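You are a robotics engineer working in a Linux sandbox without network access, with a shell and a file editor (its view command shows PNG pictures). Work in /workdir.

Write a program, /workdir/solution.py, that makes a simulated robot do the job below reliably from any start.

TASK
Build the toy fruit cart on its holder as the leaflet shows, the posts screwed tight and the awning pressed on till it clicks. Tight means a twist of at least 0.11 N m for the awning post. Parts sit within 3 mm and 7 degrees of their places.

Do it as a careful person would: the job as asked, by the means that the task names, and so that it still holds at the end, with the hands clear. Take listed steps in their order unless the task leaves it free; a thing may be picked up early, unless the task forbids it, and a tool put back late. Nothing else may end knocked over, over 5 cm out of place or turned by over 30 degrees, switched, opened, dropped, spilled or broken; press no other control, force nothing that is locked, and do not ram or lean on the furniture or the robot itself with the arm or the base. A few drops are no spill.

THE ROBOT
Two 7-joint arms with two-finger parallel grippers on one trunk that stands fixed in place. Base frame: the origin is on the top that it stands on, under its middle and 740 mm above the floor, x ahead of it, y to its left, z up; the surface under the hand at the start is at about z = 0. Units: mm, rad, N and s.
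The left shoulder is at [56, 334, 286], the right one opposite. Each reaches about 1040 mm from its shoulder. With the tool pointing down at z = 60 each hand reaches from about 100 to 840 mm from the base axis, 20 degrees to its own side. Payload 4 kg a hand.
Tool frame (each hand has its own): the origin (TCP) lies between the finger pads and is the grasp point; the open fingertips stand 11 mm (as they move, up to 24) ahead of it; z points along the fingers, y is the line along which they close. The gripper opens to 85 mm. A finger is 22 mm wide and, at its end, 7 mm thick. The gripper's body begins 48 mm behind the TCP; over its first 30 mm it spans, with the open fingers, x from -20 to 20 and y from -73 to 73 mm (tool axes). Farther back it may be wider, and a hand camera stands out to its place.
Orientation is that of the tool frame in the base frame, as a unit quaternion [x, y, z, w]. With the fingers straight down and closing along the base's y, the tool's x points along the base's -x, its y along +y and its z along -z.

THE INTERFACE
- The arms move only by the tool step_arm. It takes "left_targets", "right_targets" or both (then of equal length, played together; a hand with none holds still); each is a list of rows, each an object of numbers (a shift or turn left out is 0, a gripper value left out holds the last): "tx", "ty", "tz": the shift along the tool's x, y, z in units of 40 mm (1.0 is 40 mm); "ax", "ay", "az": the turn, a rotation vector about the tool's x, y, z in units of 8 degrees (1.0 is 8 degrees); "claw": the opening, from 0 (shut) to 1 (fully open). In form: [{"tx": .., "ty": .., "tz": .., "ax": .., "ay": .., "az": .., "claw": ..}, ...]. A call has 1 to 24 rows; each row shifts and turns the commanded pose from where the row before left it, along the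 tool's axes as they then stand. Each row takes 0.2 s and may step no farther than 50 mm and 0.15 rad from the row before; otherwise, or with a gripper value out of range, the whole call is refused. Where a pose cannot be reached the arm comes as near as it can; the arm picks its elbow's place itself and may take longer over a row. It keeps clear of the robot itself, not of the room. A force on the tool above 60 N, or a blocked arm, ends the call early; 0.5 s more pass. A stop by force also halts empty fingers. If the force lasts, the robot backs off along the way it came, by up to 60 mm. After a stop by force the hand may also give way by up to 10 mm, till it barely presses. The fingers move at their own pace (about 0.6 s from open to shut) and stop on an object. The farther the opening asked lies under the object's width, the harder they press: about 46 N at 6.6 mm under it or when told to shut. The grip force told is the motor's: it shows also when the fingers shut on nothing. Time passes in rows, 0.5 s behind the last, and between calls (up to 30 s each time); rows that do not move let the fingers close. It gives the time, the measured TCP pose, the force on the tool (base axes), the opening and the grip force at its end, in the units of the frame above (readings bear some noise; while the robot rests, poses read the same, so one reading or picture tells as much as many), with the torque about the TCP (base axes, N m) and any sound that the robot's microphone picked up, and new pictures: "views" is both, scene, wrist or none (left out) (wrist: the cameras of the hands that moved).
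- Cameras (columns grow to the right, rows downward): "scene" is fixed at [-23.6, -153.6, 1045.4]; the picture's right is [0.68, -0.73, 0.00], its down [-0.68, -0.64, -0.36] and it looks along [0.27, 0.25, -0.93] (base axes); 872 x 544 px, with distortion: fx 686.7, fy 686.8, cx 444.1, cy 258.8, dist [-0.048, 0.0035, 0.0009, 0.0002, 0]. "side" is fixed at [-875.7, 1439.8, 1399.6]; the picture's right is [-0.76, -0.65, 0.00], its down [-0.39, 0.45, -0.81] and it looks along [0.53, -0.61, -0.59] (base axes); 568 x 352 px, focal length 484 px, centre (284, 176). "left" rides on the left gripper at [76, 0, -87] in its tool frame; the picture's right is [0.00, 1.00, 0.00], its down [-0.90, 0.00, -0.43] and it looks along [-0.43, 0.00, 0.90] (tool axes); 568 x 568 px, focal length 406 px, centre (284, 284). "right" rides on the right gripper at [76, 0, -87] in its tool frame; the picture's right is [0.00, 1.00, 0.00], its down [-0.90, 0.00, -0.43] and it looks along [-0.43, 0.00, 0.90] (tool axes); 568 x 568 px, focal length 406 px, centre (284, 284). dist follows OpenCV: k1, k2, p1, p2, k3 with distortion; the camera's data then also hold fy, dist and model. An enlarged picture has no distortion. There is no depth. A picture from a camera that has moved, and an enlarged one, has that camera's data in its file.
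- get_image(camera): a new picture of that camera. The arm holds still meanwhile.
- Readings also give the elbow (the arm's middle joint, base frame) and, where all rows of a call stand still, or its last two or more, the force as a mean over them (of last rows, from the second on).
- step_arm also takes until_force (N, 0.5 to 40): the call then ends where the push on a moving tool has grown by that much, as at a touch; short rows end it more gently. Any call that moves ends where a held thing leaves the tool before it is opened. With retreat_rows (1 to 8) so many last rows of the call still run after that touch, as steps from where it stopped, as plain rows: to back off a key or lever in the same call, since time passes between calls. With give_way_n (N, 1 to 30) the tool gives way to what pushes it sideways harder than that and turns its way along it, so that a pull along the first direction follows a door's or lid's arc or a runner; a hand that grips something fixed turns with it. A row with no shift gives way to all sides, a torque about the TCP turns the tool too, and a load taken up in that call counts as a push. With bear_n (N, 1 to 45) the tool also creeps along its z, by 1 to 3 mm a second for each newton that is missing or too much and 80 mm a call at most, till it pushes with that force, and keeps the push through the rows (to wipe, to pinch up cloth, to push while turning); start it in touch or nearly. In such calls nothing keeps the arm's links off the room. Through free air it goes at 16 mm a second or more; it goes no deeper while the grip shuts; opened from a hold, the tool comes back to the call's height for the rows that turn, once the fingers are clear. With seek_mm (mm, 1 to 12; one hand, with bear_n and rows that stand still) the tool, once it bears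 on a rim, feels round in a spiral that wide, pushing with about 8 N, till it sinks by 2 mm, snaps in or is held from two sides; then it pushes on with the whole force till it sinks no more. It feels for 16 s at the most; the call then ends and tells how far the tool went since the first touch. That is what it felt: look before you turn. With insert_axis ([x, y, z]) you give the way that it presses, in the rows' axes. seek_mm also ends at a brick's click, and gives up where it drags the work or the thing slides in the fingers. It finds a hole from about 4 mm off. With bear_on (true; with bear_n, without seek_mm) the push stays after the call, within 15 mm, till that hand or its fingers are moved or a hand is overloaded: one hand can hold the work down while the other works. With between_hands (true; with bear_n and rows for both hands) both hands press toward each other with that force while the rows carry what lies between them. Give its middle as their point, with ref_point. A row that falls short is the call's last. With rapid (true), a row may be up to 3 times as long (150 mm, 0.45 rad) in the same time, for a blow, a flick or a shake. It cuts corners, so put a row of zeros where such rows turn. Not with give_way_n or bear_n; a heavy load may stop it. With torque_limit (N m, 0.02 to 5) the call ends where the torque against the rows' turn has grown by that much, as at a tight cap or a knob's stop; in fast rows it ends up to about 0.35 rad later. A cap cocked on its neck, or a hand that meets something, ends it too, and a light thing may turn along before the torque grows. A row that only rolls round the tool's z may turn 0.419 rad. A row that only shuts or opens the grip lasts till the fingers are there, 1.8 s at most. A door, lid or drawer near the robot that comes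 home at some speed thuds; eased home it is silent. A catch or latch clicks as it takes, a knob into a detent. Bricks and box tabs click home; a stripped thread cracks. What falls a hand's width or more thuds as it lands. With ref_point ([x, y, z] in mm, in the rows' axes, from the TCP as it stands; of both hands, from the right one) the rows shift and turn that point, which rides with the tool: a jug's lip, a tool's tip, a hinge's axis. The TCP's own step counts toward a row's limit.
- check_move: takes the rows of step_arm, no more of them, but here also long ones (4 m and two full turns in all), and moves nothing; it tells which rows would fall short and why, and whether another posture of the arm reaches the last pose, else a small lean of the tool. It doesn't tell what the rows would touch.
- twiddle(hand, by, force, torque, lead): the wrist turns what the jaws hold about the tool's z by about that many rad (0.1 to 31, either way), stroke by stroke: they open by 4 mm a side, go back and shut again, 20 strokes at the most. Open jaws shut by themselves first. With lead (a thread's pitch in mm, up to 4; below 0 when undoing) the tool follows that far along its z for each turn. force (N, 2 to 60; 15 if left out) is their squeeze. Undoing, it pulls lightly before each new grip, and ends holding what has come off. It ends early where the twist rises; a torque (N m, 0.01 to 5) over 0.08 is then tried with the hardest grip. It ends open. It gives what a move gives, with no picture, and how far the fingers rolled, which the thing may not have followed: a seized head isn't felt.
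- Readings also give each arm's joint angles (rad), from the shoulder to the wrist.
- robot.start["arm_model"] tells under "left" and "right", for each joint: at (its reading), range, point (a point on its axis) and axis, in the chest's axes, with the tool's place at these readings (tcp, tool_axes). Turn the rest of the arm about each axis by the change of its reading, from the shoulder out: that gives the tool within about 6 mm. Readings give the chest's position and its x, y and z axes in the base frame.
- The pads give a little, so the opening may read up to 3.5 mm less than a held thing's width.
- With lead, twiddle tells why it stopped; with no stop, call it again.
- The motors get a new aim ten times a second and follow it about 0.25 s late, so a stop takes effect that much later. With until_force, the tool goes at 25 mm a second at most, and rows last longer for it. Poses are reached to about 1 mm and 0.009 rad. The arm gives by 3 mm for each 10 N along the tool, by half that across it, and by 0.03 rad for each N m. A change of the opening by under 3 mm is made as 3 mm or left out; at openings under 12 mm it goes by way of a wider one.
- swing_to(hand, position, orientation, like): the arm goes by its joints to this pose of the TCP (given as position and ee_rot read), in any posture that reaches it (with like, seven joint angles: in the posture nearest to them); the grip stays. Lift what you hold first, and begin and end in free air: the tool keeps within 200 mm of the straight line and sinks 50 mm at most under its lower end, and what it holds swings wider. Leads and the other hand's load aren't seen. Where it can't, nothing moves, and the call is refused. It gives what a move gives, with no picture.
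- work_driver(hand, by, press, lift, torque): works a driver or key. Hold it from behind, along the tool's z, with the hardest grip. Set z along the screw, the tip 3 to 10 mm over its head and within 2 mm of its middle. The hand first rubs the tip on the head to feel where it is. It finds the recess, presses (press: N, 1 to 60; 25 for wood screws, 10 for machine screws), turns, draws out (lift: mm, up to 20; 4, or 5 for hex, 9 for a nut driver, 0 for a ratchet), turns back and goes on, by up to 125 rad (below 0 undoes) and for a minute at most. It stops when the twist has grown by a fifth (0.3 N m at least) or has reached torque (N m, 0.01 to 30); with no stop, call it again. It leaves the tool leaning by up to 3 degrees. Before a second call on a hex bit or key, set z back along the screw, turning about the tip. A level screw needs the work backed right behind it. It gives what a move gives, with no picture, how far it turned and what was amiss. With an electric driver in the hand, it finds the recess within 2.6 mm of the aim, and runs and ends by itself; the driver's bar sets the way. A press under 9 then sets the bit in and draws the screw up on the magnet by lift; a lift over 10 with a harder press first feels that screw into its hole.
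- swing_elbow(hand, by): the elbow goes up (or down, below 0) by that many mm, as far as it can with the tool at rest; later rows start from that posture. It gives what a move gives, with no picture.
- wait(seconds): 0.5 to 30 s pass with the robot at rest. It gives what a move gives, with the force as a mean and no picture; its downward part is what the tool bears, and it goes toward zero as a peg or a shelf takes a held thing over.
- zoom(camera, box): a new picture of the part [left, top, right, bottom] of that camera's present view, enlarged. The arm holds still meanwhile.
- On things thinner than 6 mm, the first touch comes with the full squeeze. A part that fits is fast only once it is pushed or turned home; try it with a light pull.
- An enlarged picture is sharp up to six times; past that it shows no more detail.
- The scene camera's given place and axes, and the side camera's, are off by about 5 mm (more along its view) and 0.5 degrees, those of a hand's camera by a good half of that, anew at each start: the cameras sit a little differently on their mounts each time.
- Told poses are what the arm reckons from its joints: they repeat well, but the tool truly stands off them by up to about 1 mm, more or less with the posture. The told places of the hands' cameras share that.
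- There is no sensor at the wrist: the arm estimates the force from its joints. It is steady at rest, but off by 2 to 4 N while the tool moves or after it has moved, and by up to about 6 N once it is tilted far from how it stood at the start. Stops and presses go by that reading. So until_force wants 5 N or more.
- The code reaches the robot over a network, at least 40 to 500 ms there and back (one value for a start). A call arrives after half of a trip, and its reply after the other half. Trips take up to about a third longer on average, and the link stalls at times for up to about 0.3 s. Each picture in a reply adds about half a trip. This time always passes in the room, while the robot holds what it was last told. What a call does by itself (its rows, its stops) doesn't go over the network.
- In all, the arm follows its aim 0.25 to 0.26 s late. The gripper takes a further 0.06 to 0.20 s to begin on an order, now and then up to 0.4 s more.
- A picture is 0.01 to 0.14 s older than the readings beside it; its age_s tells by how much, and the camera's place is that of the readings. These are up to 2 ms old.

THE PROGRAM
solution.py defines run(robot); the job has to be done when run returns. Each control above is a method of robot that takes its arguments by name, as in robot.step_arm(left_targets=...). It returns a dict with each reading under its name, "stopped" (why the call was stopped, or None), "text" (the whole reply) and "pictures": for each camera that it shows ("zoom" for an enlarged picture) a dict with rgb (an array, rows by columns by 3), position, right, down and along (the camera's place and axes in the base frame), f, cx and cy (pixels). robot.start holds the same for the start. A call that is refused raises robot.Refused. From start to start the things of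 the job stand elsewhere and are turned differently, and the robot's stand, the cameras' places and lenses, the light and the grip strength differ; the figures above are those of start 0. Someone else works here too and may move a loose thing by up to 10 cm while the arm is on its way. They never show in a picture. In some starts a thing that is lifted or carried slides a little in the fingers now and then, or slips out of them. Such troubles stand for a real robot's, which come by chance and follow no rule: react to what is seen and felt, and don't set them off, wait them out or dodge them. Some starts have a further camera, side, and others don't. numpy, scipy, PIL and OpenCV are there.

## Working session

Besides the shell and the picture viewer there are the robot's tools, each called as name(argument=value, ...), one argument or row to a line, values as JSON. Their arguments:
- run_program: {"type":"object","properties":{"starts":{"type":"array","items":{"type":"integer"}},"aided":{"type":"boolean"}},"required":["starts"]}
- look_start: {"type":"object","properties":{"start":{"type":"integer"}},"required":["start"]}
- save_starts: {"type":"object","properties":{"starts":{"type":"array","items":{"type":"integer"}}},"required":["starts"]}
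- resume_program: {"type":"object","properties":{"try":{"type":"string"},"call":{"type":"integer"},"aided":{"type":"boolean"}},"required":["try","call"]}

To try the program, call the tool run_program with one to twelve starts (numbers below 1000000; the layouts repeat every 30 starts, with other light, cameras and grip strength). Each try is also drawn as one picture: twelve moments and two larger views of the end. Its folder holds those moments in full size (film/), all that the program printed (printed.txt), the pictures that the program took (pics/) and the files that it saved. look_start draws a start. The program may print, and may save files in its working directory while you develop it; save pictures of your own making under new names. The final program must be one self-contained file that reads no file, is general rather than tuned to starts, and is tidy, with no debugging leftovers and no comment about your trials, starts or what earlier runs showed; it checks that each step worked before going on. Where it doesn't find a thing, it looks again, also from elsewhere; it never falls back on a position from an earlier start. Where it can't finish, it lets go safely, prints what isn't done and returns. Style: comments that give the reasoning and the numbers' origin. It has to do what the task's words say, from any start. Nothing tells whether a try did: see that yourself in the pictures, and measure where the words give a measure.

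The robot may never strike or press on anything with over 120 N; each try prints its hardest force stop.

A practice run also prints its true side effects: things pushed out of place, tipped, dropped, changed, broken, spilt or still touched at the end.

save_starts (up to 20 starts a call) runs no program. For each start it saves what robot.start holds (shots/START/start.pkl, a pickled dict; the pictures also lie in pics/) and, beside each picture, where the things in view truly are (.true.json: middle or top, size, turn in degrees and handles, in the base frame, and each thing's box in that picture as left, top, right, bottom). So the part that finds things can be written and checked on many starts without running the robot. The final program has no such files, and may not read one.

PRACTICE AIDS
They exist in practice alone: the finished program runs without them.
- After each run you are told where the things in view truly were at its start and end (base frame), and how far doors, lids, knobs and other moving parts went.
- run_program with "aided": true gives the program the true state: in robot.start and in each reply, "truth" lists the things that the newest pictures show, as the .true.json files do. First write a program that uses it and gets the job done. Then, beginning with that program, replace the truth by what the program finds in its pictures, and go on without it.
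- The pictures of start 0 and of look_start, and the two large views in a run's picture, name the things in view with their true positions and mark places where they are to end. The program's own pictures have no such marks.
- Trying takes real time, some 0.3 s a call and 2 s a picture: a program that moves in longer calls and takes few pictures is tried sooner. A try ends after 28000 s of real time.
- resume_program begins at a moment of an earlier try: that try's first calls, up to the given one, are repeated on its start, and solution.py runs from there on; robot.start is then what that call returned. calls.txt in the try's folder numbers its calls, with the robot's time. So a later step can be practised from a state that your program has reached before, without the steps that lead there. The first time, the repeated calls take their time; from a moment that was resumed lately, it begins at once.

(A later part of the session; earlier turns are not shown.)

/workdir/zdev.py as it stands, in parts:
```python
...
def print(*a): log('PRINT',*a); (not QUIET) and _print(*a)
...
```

run_program(
  starts=[405,406,407,408,409,410,411,412,413,414,415,416],
  aided=false,
)

```text
start 405: the program ran to its end; ended at 1048 s after 322 calls; force stops 0; side effects: none; picture: runs/075_start405/film.png
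truly, at the start (base frame, mm): cart chassis middle [225.0, 331.0, 21.0], turned -153.0 degrees; wheel set middle [441.0, 412.0, 25.0], turned 59.0 degrees; wheel set middle [309.0, 191.0, 25.0], turned -75.0 degrees; pull handle middle [167.0, 20.0, 8.0], turned 79.0 degrees; cart deck middle [424.0, -91.0, 5.0], turned -88.0 degrees; purple fruit punnet middle [325.0, -284.0, 15.0], turned 107.0 degrees; orange fruit punnet middle [124.0, -105.0, 15.0], turned 38.0 degrees; green fruit punnet middle [250.0, -24.0, 15.0], turned -57.0 degrees; fruit sign middle [447.0, 202.0, 25.0], turned -93.0 degrees; awning post middle [415.0, -282.0, 55.0], turned -113.0 degrees; awning post middle [407.0, -342.0, 55.0], turned -68.0 degrees; striped awning middle [577.0, -294.0, 18.0], turned 150.0 degrees; leaflet middle [613.0, 171.0, 133.0], turned -90.0 degrees; sign rest middle [447.0, 202.0, 7.0], turned -93.0 degrees; wheel rest middle [415.0, 335.0, 15.0], turned -90.0 degrees
truly, at the end (base frame, mm): cart chassis middle [345.0, 30.0, 37.0], turned -90.0 degrees; wheel set middle [345.0, -19.0, 30.0], turned 91.0 degrees; wheel set middle [346.0, 81.0, 30.0], turned -89.0 degrees; pull handle middle [345.0, 144.0, 28.0], turned -92.0 degrees; cart deck middle [346.0, 30.0, 42.0], turned -90.0 degrees; purple fruit punnet middle [346.0, 74.0, 57.0], turned -90.0 degrees; orange fruit punnet middle [347.0, 30.0, 57.0], turned 90.0 degrees; green fruit punnet middle [346.0, -14.0, 57.0], turned -90.0 degrees; fruit sign middle [345.0, 30.0, 170.0], turned 91.0 degrees; awning post middle [345.0, 110.0, 97.0], turned 103.0 degrees; awning post middle [345.0, -50.0, 97.0], turned 82.0 degrees; striped awning middle [345.0, 30.0, 145.0], turned -90.0 degrees
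Trouble: the post slipped out of the fingers
The cart is built.

start 406: the program ran to its end; ended at 1164 s after 357 calls; force stops 0; side effects: none; picture: runs/075_start406/film.png
truly, at the start (base frame, mm): cart chassis middle [213.0, 239.0, 21.0], turned 157.0 degrees; wheel set middle [237.0, 95.0, 25.0], turned 167.0 degrees; wheel set middle [454.0, 213.0, 26.0], turned -106.0 degrees; pull handle middle [192.0, 108.0, 8.0], turned 57.0 degrees; cart deck middle [453.0, -59.0, 5.0], turned -92.0 degrees; purple fruit punnet middle [166.0, 6.0, 15.0], turned 42.0 degrees; orange fruit punnet middle [262.0, -163.0, 15.0], turned 118.0 degrees; green fruit punnet middle [283.0, -392.0, 15.0], turned 17.0 degrees; fruit sign middle [468.0, 88.0, 25.0], turned -85.0 degrees; awning post middle [395.0, -342.0, 55.0], turned -78.0 degrees; awning post middle [334.0, -478.0, 55.0], turned -115.0 degrees; striped awning middle [614.0, -302.0, 18.0], turned -45.0 degrees; leaflet middle [619.0, 70.0, 133.0], turned -90.0 degrees; sign rest middle [468.0, 88.0, 7.0], turned -85.0 degrees; wheel rest middle [464.0, 248.0, 15.0], turned -106.0 degrees; taped carton middle [650.0, 420.0, 55.0], turned -88.0 degrees
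truly, at the end (base frame, mm): cart chassis middle [345.0, -70.0, 37.0], turned -90.0 degrees; wheel set middle [345.0, -20.0, 30.0], turned -90.0 degrees; wheel set middle [346.0, -120.0, 30.0], turned -90.0 degrees; pull handle middle [344.0, 43.0, 28.0], turned -88.0 degrees; cart deck middle [345.0, -70.0, 42.0], turned -90.0 degrees; purple fruit punnet middle [345.0, -26.0, 57.0], turned -90.0 degrees; orange fruit punnet middle [346.0, -71.0, 57.0], turned 90.0 degrees; green fruit punnet middle [346.0, -114.0, 57.0], turned 90.0 degrees; fruit sign middle [345.0, -70.0, 170.0], turned -90.0 degrees; awning post middle [345.0, -150.0, 97.0], turned -174.0 degrees; awning post middle [345.0, 10.0, 97.0], turned 153.0 degrees; striped awning middle [345.0, -70.0, 145.0], turned 90.0 degrees
The cart is built.

start 407: the program ran to its end; ended at 1227 s after 335 calls; force stops 0; side effects: none; picture: runs/075_start407/film.png
truly, at the start (base frame, mm): cart chassis middle [145.0, 140.0, 21.0], turned 94.0 degrees; wheel set middle [217.0, 409.0, 25.0], turned 140.0 degrees; wheel set middle [261.0, 273.0, 25.0], turned 160.0 degrees; pull handle middle [250.0, 66.0, 8.0], turned 20.0 degrees; cart deck middle [438.0, 34.0, 5.0], turned -84.0 degrees; purple fruit punnet middle [203.0, -99.0, 15.0], turned 47.0 degrees; orange fruit punnet middle [310.0, -230.0, 15.0], turned -101.0 degrees; green fruit punnet middle [222.0, -232.0, 15.0], turned -127.0 degrees; fruit sign middle [428.0, 209.0, 25.0], turned -87.0 degrees; awning post middle [306.0, -283.0, 55.0], turned -88.0 degrees; awning post middle [557.0, -346.0, 55.0], turned -123.0 degrees; striped awning middle [522.0, -189.0, 18.0], turned 111.0 degrees; sign rest middle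 [428.0, 209.0, 7.0], turned -87.0 degrees; leaflet middle [617.0, 163.0, 133.0], turned -90.0 degrees; wheel rest middle [425.0, 330.0, 15.0], turned -90.0 degrees
truly, at the end (base frame, mm): cart chassis middle [345.0, 30.0, 37.0], turned -90.0 degrees; wheel set middle [346.0, -19.0, 30.0], turned -90.0 degrees; wheel set middle [345.0, 81.0, 31.0], turned -90.0 degrees; pull handle middle [344.0, 143.0, 28.0], turned -90.0 degrees; cart deck middle [345.0, 30.0, 42.0], turned 90.0 degrees; purple fruit punnet middle [345.0, 75.0, 57.0], turned -90.0 degrees; orange fruit punnet middle [345.0, 31.0, 57.0], turned -90.0 degrees; green fruit punnet middle [345.0, -14.0, 57.0], turned -90.0 degrees; fruit sign middle [345.0, 30.0, 170.0], turned -90.0 degrees; awning post middle [345.0, 110.0, 97.0], turned -171.0 degrees; awning post middle [345.0, -50.0, 97.0], turned -30.0 degrees; striped awning middle [345.0, 30.0, 145.0], turned -90.0 degrees
Trouble: the fingers slid to a narrower part of the deck
Trouble: the deck slipped out of the fingers
The cart is built.

start 408: the program ran to its end; ended at 1103 s after 328 calls; force stops 0; side effects: none; picture: runs/075_start408/film.png
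truly, at the start (base frame, mm): cart chassis middle [230.0, 288.0, 21.0], turned -21.0 degrees; wheel set middle [425.0, 393.0, 25.0], turned -77.0 degrees; wheel set middle [319.0, 77.0, 25.0], turned 20.0 degrees; pull handle middle [308.0, -195.0, 8.0], turned 1.0 degrees; cart deck middle [422.0, -51.0, 5.0], turned -93.0 degrees; purple fruit punnet middle [68.0, -173.0, 15.0], turned -157.0 degrees; orange fruit punnet middle [178.0, -29.0, 15.0], turned 122.0 degrees; green fruit punnet middle [214.0, -377.0, 15.0], turned -50.0 degrees; fruit sign middle [416.0, 90.0, 25.0], turned -87.0 degrees; awning post middle [294.0, -402.0, 55.0], turned -75.0 degrees; awning post middle [359.0, -327.0, 55.0], turned -117.0 degrees; striped awning middle [507.0, -311.0, 18.0], turned 13.0 degrees; leaflet middle [569.0, 120.0, 133.0], turned -90.0 degrees; sign rest middle [416.0, 90.0, 7.0], turned -87.0 degrees; wheel rest middle [375.0, 280.0, 15.0], turned -90.0 degrees
truly, at the end (base frame, mm): cart chassis middle [295.0, -20.0, 37.0], turned -90.0 degrees; wheel set middle [296.0, -70.0, 30.0], turned -90.0 degrees; wheel set middle [295.0, 29.0, 30.0], turned -90.0 degrees; pull handle middle [295.0, 93.0, 28.0], turned -89.0 degrees; cart deck middle [295.0, -20.0, 42.0], turned -90.0 degrees; purple fruit punnet middle [295.0, 24.0, 57.0], turned 90.0 degrees; orange fruit punnet middle [296.0, -20.0, 57.0], turned 90.0 degrees; green fruit punnet middle [295.0, -65.0, 57.0], turned -90.0 degrees; fruit sign middle [296.0, -20.0, 170.0], turned -91.0 degrees; awning post middle [296.0, 60.0, 97.0], turned 19.0 degrees; awning post middle [295.0, -100.0, 97.0], turned -22.0 degrees; striped awning middle [295.0, -20.0, 145.0], turned 90.0 degrees
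The cart is built.

start 409: the program ran to its end; ended at 1004 s after 285 calls; force stops 0; side effects: none; picture: runs/075_start409/film.png
truly, at the start (base frame, mm): cart chassis middle [239.0, 291.0, 21.0], turned 72.0 degrees; wheel set middle [432.0, 268.0, 25.0], turned -14.0 degrees; wheel set middle [376.0, 12.0, 27.0], turned 82.0 degrees; pull handle middle [105.0, 37.0, 8.0], turned -129.0 degrees; cart deck middle [465.0, -90.0, 5.0], turned -92.0 degrees; purple fruit punnet middle [225.0, -307.0, 15.0], turned -141.0 degrees; orange fruit punnet middle [207.0, -28.0, 15.0], turned 108.0 degrees; green fruit punnet middle [515.0, -422.0, 15.0], turned -17.0 degrees; fruit sign middle [372.0, 165.0, 25.0], turned -113.0 degrees; awning post middle [444.0, -370.0, 55.0], turned -90.0 degrees; awning post middle [349.0, -398.0, 55.0], turned -53.0 degrees; striped awning middle [437.0, -258.0, 18.0], turned -173.0 degrees; leaflet middle [612.0, 47.0, 133.0], turned -90.0 degrees; wheel rest middle [467.0, 202.0, 15.0], turned -91.0 degrees; sign rest middle [372.0, 165.0, 7.0], turned -113.0 degrees
truly, at the end (base frame, mm): cart chassis middle [345.0, -70.0, 37.0], turned -90.0 degrees; wheel set middle [345.0, -120.0, 30.0], turned -90.0 degrees; wheel set middle [345.0, -20.0, 30.0], turned -90.0 degrees; pull handle middle [345.0, 43.0, 28.0], turned -90.0 degrees; cart deck middle [345.0, -70.0, 42.0], turned 90.0 degrees; purple fruit punnet middle [345.0, -27.0, 57.0], turned -91.0 degrees; orange fruit punnet middle [345.0, -70.0, 57.0], turned 90.0 degrees; green fruit punnet middle [344.0, -115.0, 57.0], turned -90.0 degrees; fruit sign middle [345.0, -70.0, 170.0], turned -90.0 degrees; awning post middle [345.0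, -150.0, 97.0], turned 9.0 degrees; awning post middle [345.0, 10.0, 97.0], turned 45.0 degrees; striped awning middle [345.0, -70.0, 145.0], turned -90.0 degrees
The cart is built.

start 410: the program ran to its end; ended at 949 s after 279 calls; force stops 0; side effects: none; picture: runs/075_start410/film.png
truly, at the start (base frame, mm): cart chassis middle [302.0, 328.0, 21.0], turned -93.0 degrees; wheel set middle [198.0, 331.0, 25.0], turned 129.0 degrees; wheel set middle [372.0, 141.0, 27.0], turned -30.0 degrees; pull handle middle [196.0, 38.0, 8.0], turned -174.0 degrees; cart deck middle [431.0, -59.0, 5.0], turned -83.0 degrees; purple fruit punnet middle [211.0, -51.0, 15.0], turned -23.0 degrees; orange fruit punnet middle [572.0, -132.0, 15.0], turned -175.0 degrees; green fruit punnet middle [294.0, -119.0, 15.0], turned 27.0 degrees; fruit sign middle [462.0, 133.0, 25.0], turned -110.0 degrees; awning post middle [331.0, -344.0, 55.0], turned -96.0 degrees; awning post middle [443.0, -287.0, 55.0], turned -105.0 degrees; striped awning middle [601.0, -298.0, 18.0], turned 133.0 degrees; leaflet middle [611.0, 157.0, 133.0], turned -90.0 degrees; sign rest middle [462.0, 133.0, 7.0], turned -110.0 degrees; wheel rest middle [425.0, 330.0, 15.0], turned -90.0 degrees
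truly, at the end (base frame, mm): cart chassis middle [345.0, 31.0, 37.0], turned -90.0 degrees; wheel set middle [344.0, -19.0, 30.0], turned 90.0 degrees; wheel set middle [345.0, 80.0, 30.0], turned 90.0 degrees; pull handle middle [345.0, 144.0, 28.0], turned -90.0 degrees; cart deck middle [345.0, 31.0, 42.0], turned 90.0 degrees; purple fruit punnet middle [345.0, 75.0, 57.0], turned 90.0 degrees; orange fruit punnet middle [344.0, 31.0, 57.0], turned -90.0 degrees; green fruit punnet middle [345.0, -13.0, 57.0], turned -90.0 degrees; fruit sign middle [345.0, 31.0, 170.0], turned -90.0 degrees; awning post middle [345.0, -49.0, 97.0], turned -7.0 degrees; awning post middle [345.0, 111.0, 97.0], turned 170.0 degrees; striped awning middle [345.0, 31.0, 145.0], turned -90.0 degrees
The cart is built.

start 411: the program ran to its end; ended at 1138 s after 329 calls; force stops 0; side effects: none; picture: runs/075_start411/film.png
truly, at the start (base frame, mm): cart chassis middle [304.0, 246.0, 21.0], turned -87.0 degrees; wheel set middle [195.0, 354.0, 25.0], turned -17.0 degrees; wheel set middle [421.0, 480.0, 25.0], turned -93.0 degrees; pull handle middle [148.0, 81.0, 8.0], turned 80.0 degrees; cart deck middle [473.0, 33.0, 5.0], turned -91.0 degrees; purple fruit punnet middle [392.0, 53.0, 15.0], turned 178.0 degrees; orange fruit punnet middle [163.0, -34.0, 15.0], turned 14.0 degrees; green fruit punnet middle [271.0, 51.0, 15.0], turned -43.0 degrees; fruit sign middle [437.0, 212.0, 25.0], turned -71.0 degrees; awning post middle [315.0, -341.0, 55.0], turned -113.0 degrees; awning post middle [434.0, -343.0, 55.0], turned -79.0 degrees; striped awning middle [555.0, -190.0, 18.0], turned -43.0 degrees; leaflet middle [619.0, 170.0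, 133.0], turned -90.0 degrees; sign rest middle [437.0, 212.0, 7.0], turned -71.0 degrees; wheel rest middle [425.0, 330.0, 15.0], turned -90.0 degrees; taped carton middle [650.0, 520.0, 55.0], turned -88.0 degrees
truly, at the end (base frame, mm): cart chassis middle [345.0, 30.0, 37.0], turned -90.0 degrees; wheel set middle [346.0, -19.0, 30.0], turned -90.0 degrees; wheel set middle [346.0, 81.0, 30.0], turned 91.0 degrees; pull handle middle [344.0, 143.0, 28.0], turned -91.0 degrees; cart deck middle [345.0, 31.0, 42.0], turned 90.0 degrees; purple fruit punnet middle [345.0, 75.0, 57.0], turned 90.0 degrees; orange fruit punnet middle [344.0, 31.0, 57.0], turned -89.0 degrees; green fruit punnet middle [345.0, -13.0, 57.0], turned -90.0 degrees; fruit sign middle [345.0, 31.0, 170.0], turned 90.0 degrees; awning post middle [344.0, 110.0, 97.0], turned 162.0 degrees; awning post middle [345.0, -50.0, 97.0], turned 23.0 degrees; striped awning middle [345.0, 30.0, 145.0], turned 90.0 degrees
The cart is built.

start 412: the program ran to its end; ended at 1036 s after 328 calls; force stops 0; side effects: none; picture: runs/075_start412/film.png
truly, at the start (base frame, mm): cart chassis middle [242.0, 255.0, 21.0], turned -92.0 degrees; wheel set middle [314.0, 435.0, 25.0], turned -145.0 degrees; wheel set middle [223.0, 110.0, 25.0], turned -77.0 degrees; pull handle middle [13.0, 138.0, 8.0], turned 53.0 degrees; cart deck middle [378.0, -13.0, 5.0], turned -86.0 degrees; purple fruit punnet middle [214.0, 6.0, 15.0], turned -75.0 degrees; orange fruit punnet middle [141.0, -26.0, 15.0], turned -99.0 degrees; green fruit punnet middle [205.0, -267.0, 15.0], turned -92.0 degrees; fruit sign middle [340.0, 147.0, 25.0], turned -88.0 degrees; awning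 post middle [259.0, -224.0, 55.0], turned -101.0 degrees; awning post middle [429.0, -270.0, 55.0], turned -116.0 degrees; striped awning middle [520.0, -302.0, 18.0], turned 92.0 degrees; wheel rest middle [375.0, 280.0, 15.0], turned -90.0 degrees; leaflet middle [570.0, 99.0, 133.0], turned -90.0 degrees; sign rest middle [340.0, 147.0, 7.0], turned -88.0 degrees; taped carton middle [600.0, 470.0, 55.0], turned -88.0 degrees
truly, at the end (base frame, mm): cart chassis middle [295.0, -20.0, 37.0], turned -89.0 degrees; wheel set middle [296.0, -70.0, 30.0], turned -89.0 degrees; wheel set middle [295.0, 30.0, 30.0], turned 90.0 degrees; pull handle middle [294.0, 93.0, 28.0], turned -91.0 degrees; cart deck middle [295.0, -19.0, 42.0], turned 91.0 degrees; purple fruit punnet middle [295.0, 24.0, 57.0], turned 91.0 degrees; orange fruit punnet middle [294.0, -20.0, 57.0], turned -89.0 degrees; green fruit punnet middle [296.0, -64.0, 57.0], turned -89.0 degrees; fruit sign middle [295.0, -20.0, 170.0], turned 91.0 degrees; awning post middle [296.0, -100.0, 97.0], turned -33.0 degrees; awning post middle [294.0, 60.0, 97.0], turned 156.0 degrees; striped awning middle [295.0, -20.0, 145.0], turned -89.0 degrees
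The cart is built.

start 413: the program ran to its end; ended at 987 s after 295 calls; force stops 0; side effects: none; picture: runs/075_start413/film.png
truly, at the start (base frame, mm): cart chassis middle [169.0, 221.0, 21.0], turned 83.0 degrees; wheel set middle [475.0, 286.0, 25.0], turned 171.0 degrees; wheel set middle [298.0, 230.0, 25.0], turned -51.0 degrees; pull handle middle [176.0, 52.0, 8.0], turned -20.0 degrees; cart deck middle [465.0, 10.0, 5.0], turned -92.0 degrees; purple fruit punnet middle [524.0, -369.0, 15.0], turned 8.0 degrees; orange fruit punnet middle [378.0, -129.0, 15.0], turned 169.0 degrees; green fruit punnet middle [140.0, -222.0, 15.0], turned -59.0 degrees; fruit sign middle [451.0, 170.0, 25.0], turned -78.0 degrees; awning post middle [323.0, -218.0, 55.0], turned -124.0 degrees; awning post middle [388.0, -385.0, 55.0], turned -69.0 degrees; striped awning middle [510.0, -208.0, 18.0], turned -96.0 degrees; leaflet middle [612.0, 133.0, 133.0], turned -89.0 degrees; sign rest middle [451.0, 170.0, 7.0], turned -78.0 degrees; wheel rest middle [348.0, 333.0, 15.0], turned -93.0 degrees
truly, at the end (base frame, mm): cart chassis middle [345.0, 30.0, 37.0], turned -90.0 degrees; wheel set middle [344.0, -20.0, 30.0], turned 90.0 degrees; wheel set middle [345.0, 80.0, 30.0], turned 90.0 degrees; pull handle middle [344.0, 143.0, 28.0], turned -89.0 degrees; cart deck middle [345.0, 30.0, 42.0], turned -90.0 degrees; purple fruit punnet middle [345.0, 74.0, 57.0], turned 89.0 degrees; orange fruit punnet middle [345.0, 30.0, 57.0], turned -90.0 degrees; green fruit punnet middle [345.0, -14.0, 57.0], turned -90.0 degrees; fruit sign middle [345.0, 30.0, 170.0], turned -91.0 degrees; awning post middle [345.0, 110.0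, 97.0], turned 145.0 degrees; awning post middle [345.0, -50.0, 97.0], turned -154.0 degrees; striped awning middle [345.0, 30.0, 145.0], turned 90.0 degrees
The cart is built.

start 414: the program ran to its end; ended at 1004 s after 299 calls; force stops 0; side effects: none; picture: runs/075_start414/film.png
truly, at the start (base frame, mm): cart chassis middle [239.0, 340.0, 21.0], turned -89.0 degrees; wheel set middle [221.0, 159.0, 25.0], turned 96.0 degrees; wheel set middle [347.0, 434.0, 25.0], turned 118.0 degrees; pull handle middle [246.0, -34.0, 8.0], turned -110.0 degrees; cart deck middle [443.0, 0.0, 5.0], turned -102.0 degrees; purple fruit punnet middle [280.0, -243.0, 15.0], turned -23.0 degrees; orange fruit punnet middle [588.0, -356.0, 15.0], turned -38.0 degrees; green fruit punnet middle [344.0, -158.0, 15.0], turned -135.0 degrees; fruit sign middle [388.0, 208.0, 25.0], turned -91.0 degrees; awning post middle [406.0, -181.0, 55.0], turned -75.0 degrees; awning post middle [336.0, -387.0, 55.0], turned -79.0 degrees; striped awning middle [582.0, -202.0, 18.0], turned -80.0 degrees; leaflet middle [619.0, 170.0, 133.0], turned -90.0 degrees; sign rest middle [388.0, 208.0, 7.0], turned -91.0 degrees; wheel rest middle [425.0, 330.0, 15.0], turned -90.0 degrees
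truly, at the end (base frame, mm): cart chassis middle [345.0, 30.0, 37.0], turned -90.0 degrees; wheel set middle [345.0, 80.0, 30.0], turned -90.0 degrees; wheel set middle [346.0, -20.0, 30.0], turned 91.0 degrees; pull handle middle [343.0, 143.0, 28.0], turned -90.0 degrees; cart deck middle [345.0, 31.0, 42.0], turned 91.0 degrees; purple fruit punnet middle [345.0, 75.0, 57.0], turned 90.0 degrees; green fruit punnet middle [346.0, -13.0, 57.0], turned -89.0 degrees; fruit sign middle [345.0, 30.0, 170.0], turned -89.0 degrees; awning post middle [344.0, 110.0, 97.0], turned 163.0 degrees; awning post middle [345.0, -50.0, 97.0], turned -163.0 degrees; striped awning middle [345.0, 30.0, 145.0], turned 90.0 degrees
Trouble: the awning slipped out of the fingers
The cart is built.

start 415: the program ran to its end; ended at 1050 s after 300 calls; force stops 0; side effects: none; picture: runs/075_start415/film.png
truly, at the start (base frame, mm): cart chassis middle [206.0, 377.0, 21.0], turned -83.0 degrees; wheel set middle [393.0, 374.0, 25.0], turned 95.0 degrees; wheel set middle [176.0, 18.0, 25.0], turned -101.0 degrees; pull handle middle [20.0, 135.0, 8.0], turned 108.0 degrees; cart deck middle [390.0, -2.0, 5.0], turned -100.0 degrees; purple fruit punnet middle [281.0, -194.0, 15.0], turned 145.0 degrees; orange fruit punnet middle [207.0, -136.0, 15.0], turned -131.0 degrees; green fruit punnet middle [280.0, -275.0, 15.0], turned 10.0 degrees; fruit sign middle [347.0, 153.0, 25.0], turned -109.0 degrees; awning post middle [356.0, -248.0, 55.0], turned -70.0 degrees; awning post middle [361.0, -369.0, 55.0], turned -90.0 degrees; striped awning middle [474.0, -287.0, 18.0], turned -100.0 degrees; wheel rest middle [401.0, 311.0, 15.0],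 turned -79.0 degrees; leaflet middle [562.0, 119.0, 133.0], turned -91.0 degrees; taped carton middle [600.0, 470.0, 55.0], turned -88.0 degrees; sign rest middle [347.0, 153.0, 7.0], turned -109.0 degrees
truly, at the end (base frame, mm): cart chassis middle [295.0, -20.0, 37.0], turned -90.0 degrees; wheel set middle [294.0, -70.0, 30.0], turned 90.0 degrees; wheel set middle [295.0, 30.0, 30.0], turned -105.0 degrees; pull handle middle [295.0, 93.0, 28.0], turned -91.0 degrees; cart deck middle [295.0, -20.0, 42.0], turned -90.0 degrees; purple fruit punnet middle [295.0, 24.0, 57.0], turned -90.0 degrees; orange fruit punnet middle [295.0, -21.0, 57.0], turned -90.0 degrees; green fruit punnet middle [295.0, -65.0, 57.0], turned 90.0 degrees; fruit sign middle [294.0, -19.0, 170.0], turned 89.0 degrees; awning post middle [294.0, -100.0, 97.0], turned 173.0 degrees; awning post middle [295.0, 60.0, 97.0], turned 11.0 degrees; striped awning middle [295.0, -20.0, 145.0], turned 90.0 degrees
The cart is built.

start 416: the program ran to its end; ended at 1009 s after 304 calls; force stops 0; side effects: none; picture: runs/075_start416/film.png
truly, at the start (base frame, mm): cart chassis middle [144.0, 69.0, 21.0], turned 117.0 degrees; wheel set middle [245.0, 297.0, 25.0], turned -117.0 degrees; wheel set middle [221.0, -43.0, 25.0], turned 180.0 degrees; pull handle middle [247.0, -149.0, 8.0], turned 97.0 degrees; cart deck middle [448.0, -119.0, 5.0], turned -101.0 degrees; purple fruit punnet middle [340.0, -238.0, 15.0], turned -37.0 degrees; orange fruit punnet middle [259.0, -263.0, 15.0], turned -84.0 degrees; green fruit punnet middle [317.0, -473.0, 15.0], turned -13.0 degrees; fruit sign middle [413.0, 98.0, 25.0], turned -68.0 degrees; awning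 post middle [528.0, -288.0, 55.0], turned -89.0 degrees; awning post middle [413.0, -502.0, 55.0], turned -125.0 degrees; striped awning middle [629.0, -343.0, 18.0], turned 75.0 degrees; leaflet middle [614.0, 46.0, 133.0], turned -91.0 degrees; sign rest middle [413.0, 98.0, 7.0], turned -68.0 degrees; wheel rest middle [425.0, 230.0, 15.0], turned -90.0 degrees
truly, at the end (base frame, mm): cart chassis middle [345.0, -70.0, 37.0], turned -89.0 degrees; wheel set middle [346.0, -120.0, 30.0], turned 90.0 degrees; wheel set middle [345.0, -20.0, 30.0], turned 90.0 degrees; pull handle middle [345.0, 43.0, 28.0], turned -92.0 degrees; cart deck middle [345.0, -70.0, 42.0], turned 91.0 degrees; purple fruit punnet middle [344.0, -26.0, 57.0], turned -90.0 degrees; orange fruit punnet middle [345.0, -70.0, 57.0], turned -89.0 degrees; green fruit punnet middle [346.0, -114.0, 57.0], turned -89.0 degrees; fruit sign middle [345.0, -69.0, 170.0], turned -90.0 degrees; awning post middle [344.0, 10.0, 97.0], turned -169.0 degrees; awning post middle [346.0, -150.0, 97.0], turned 154.0 degrees; striped awning middle [345.0, -70.0, 145.0], turned -89.0 degrees
The cart is built.
```

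```bash
cd /workdir; md5sum solution.py final_v5.py; ls runs | tail -30; ls runs/075_start414 runs/075_start415; ls runs/075_start414/pics | sort -n | tail -8; ls runs/075_start415/pics | sort -n | tail -8
```

```text
b1e3352496588bc6acea388bf8046ba2  solution.py
b1e3352496588bc6acea388bf8046ba2  final_v5.py
071_start389
071_start390
071_start391
071_start392
072_start383
073_start354
074_start393
074_start394
074_start395
074_start396
074_start397
074_start398
074_start399
074_start400
074_start401
074_start402
074_start403
074_start404
075_start405
075_start406
075_start407
075_start408
075_start409
075_start410
075_start411
075_start412
075_start413
075_start414
075_start415
075_start416
runs/075_start414:
calls.txt
film
film.png
pics
printed.txt
solution.py

runs/075_start415:
calls.txt
film
film.png
pics
printed.txt
solution.py
336_right.json
336_right.png
339_right.json
339_right.png
340_right.json
340_right.png
342_right.json
342_right.png
339_right.json
339_right.png
342_right.json
342_right.png
343_right.json
343_right.png
345_right.json
345_right.png
```

View /workdir/runs/075_start414/film.png

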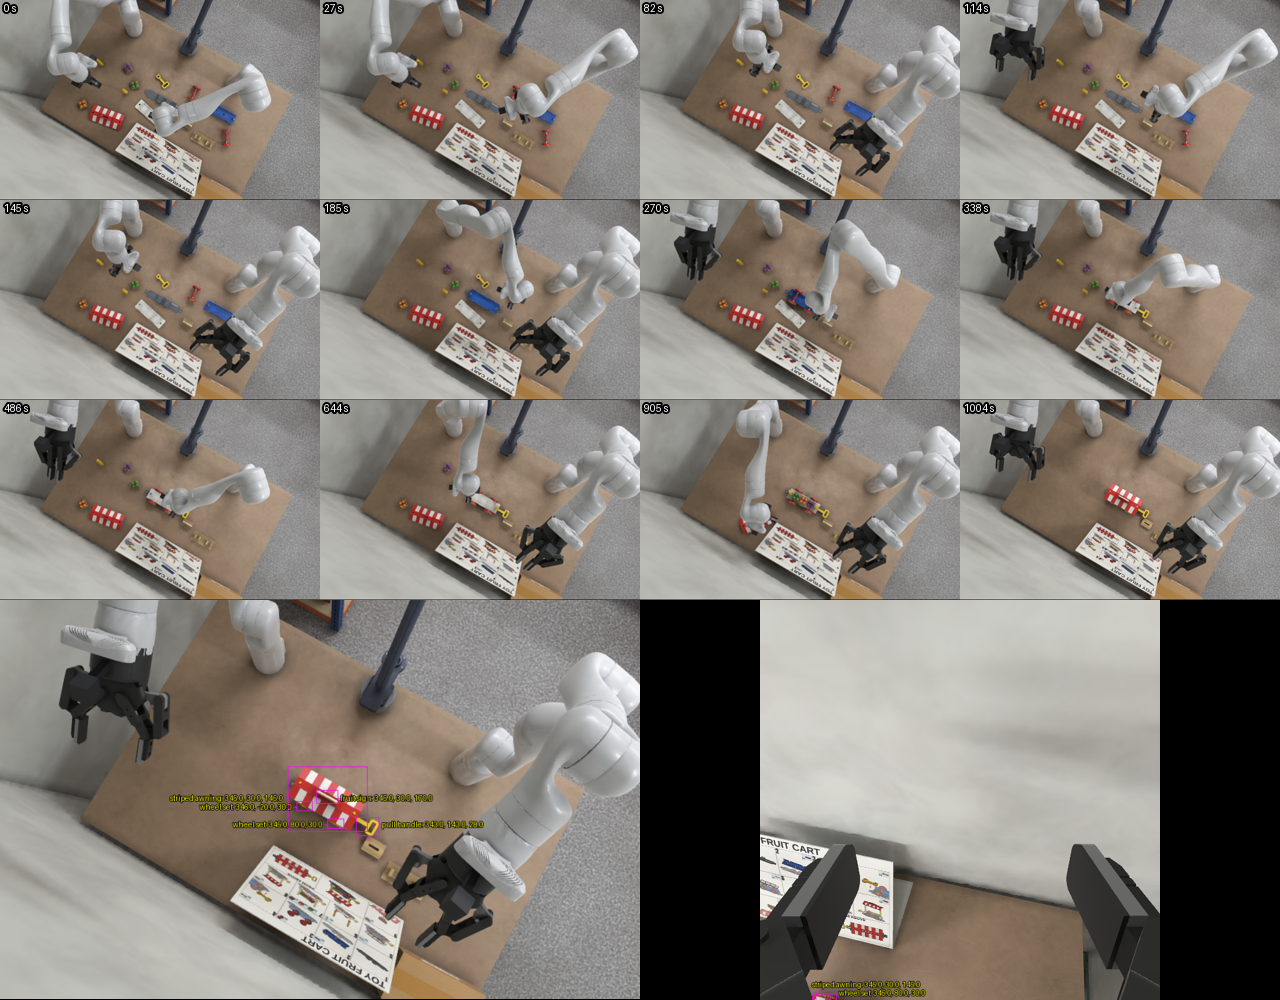

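View /workdir/runs/075_start415/film.png

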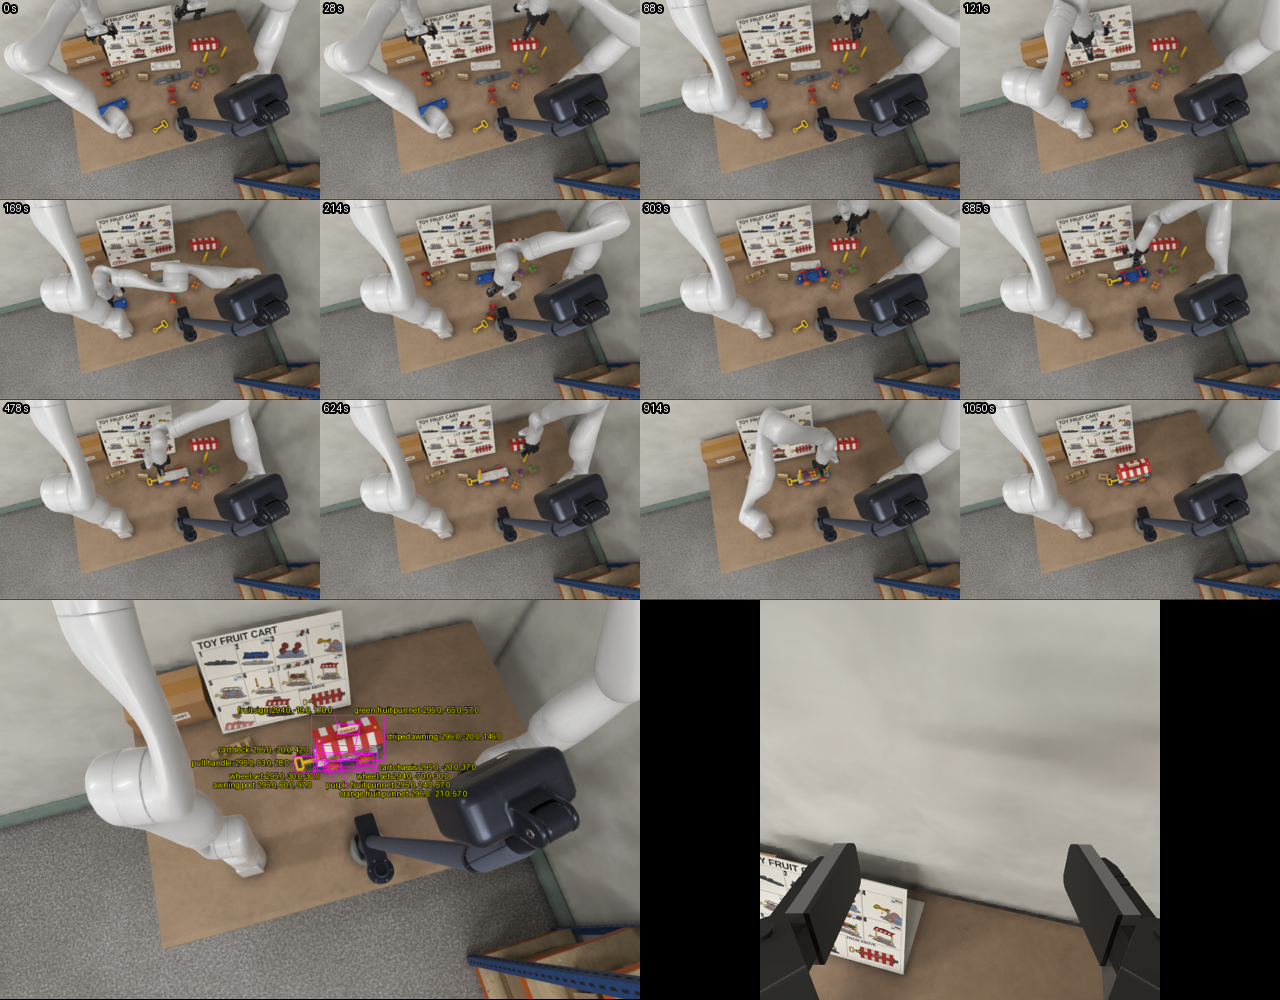

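```bash
cd /workdir; python3 -c "
from PIL import Image
import glob,os
for s in (414,415):
    fs=sorted(glob.glob(f'runs/075_start{s}/pics/*.png'),key=lambda p:int(os.path.basename(p).split('_')[0]))[-4:]
    print(fs)
    ims=[Image.open(f).convert('RGB') for f in fs]
    print([i.size for i in ims])
    W=Image.new('RGB',(1600,1600))
    for k,i in enumerate(ims):
        W.paste(i.resize((800,800),Image.LANCZOS),((k%2)*800,(k//2)*800))
    W.save(f'/tmp/end_{s}.png')
"; cat runs/075_start414/printed.txt; echo ----; cat runs/075_start415/printed.txt
```

```text
['runs/075_start414/pics/336_right.png', 'runs/075_start414/pics/339_right.png', 'runs/075_start414/pics/340_right.png', 'runs/075_start414/pics/342_right.png']
[(568, 568), (568, 568), (568, 568), (568, 568)]
['runs/075_start415/pics/339_right.png', 'runs/075_start415/pics/342_right.png', 'runs/075_start415/pics/343_right.png', 'runs/075_start415/pics/345_right.png']
[(568, 568), (568, 568), (568, 568), (568, 568)]
Trouble: the awning slipped out of the fingers
The cart is built.
----
The cart is built.
```

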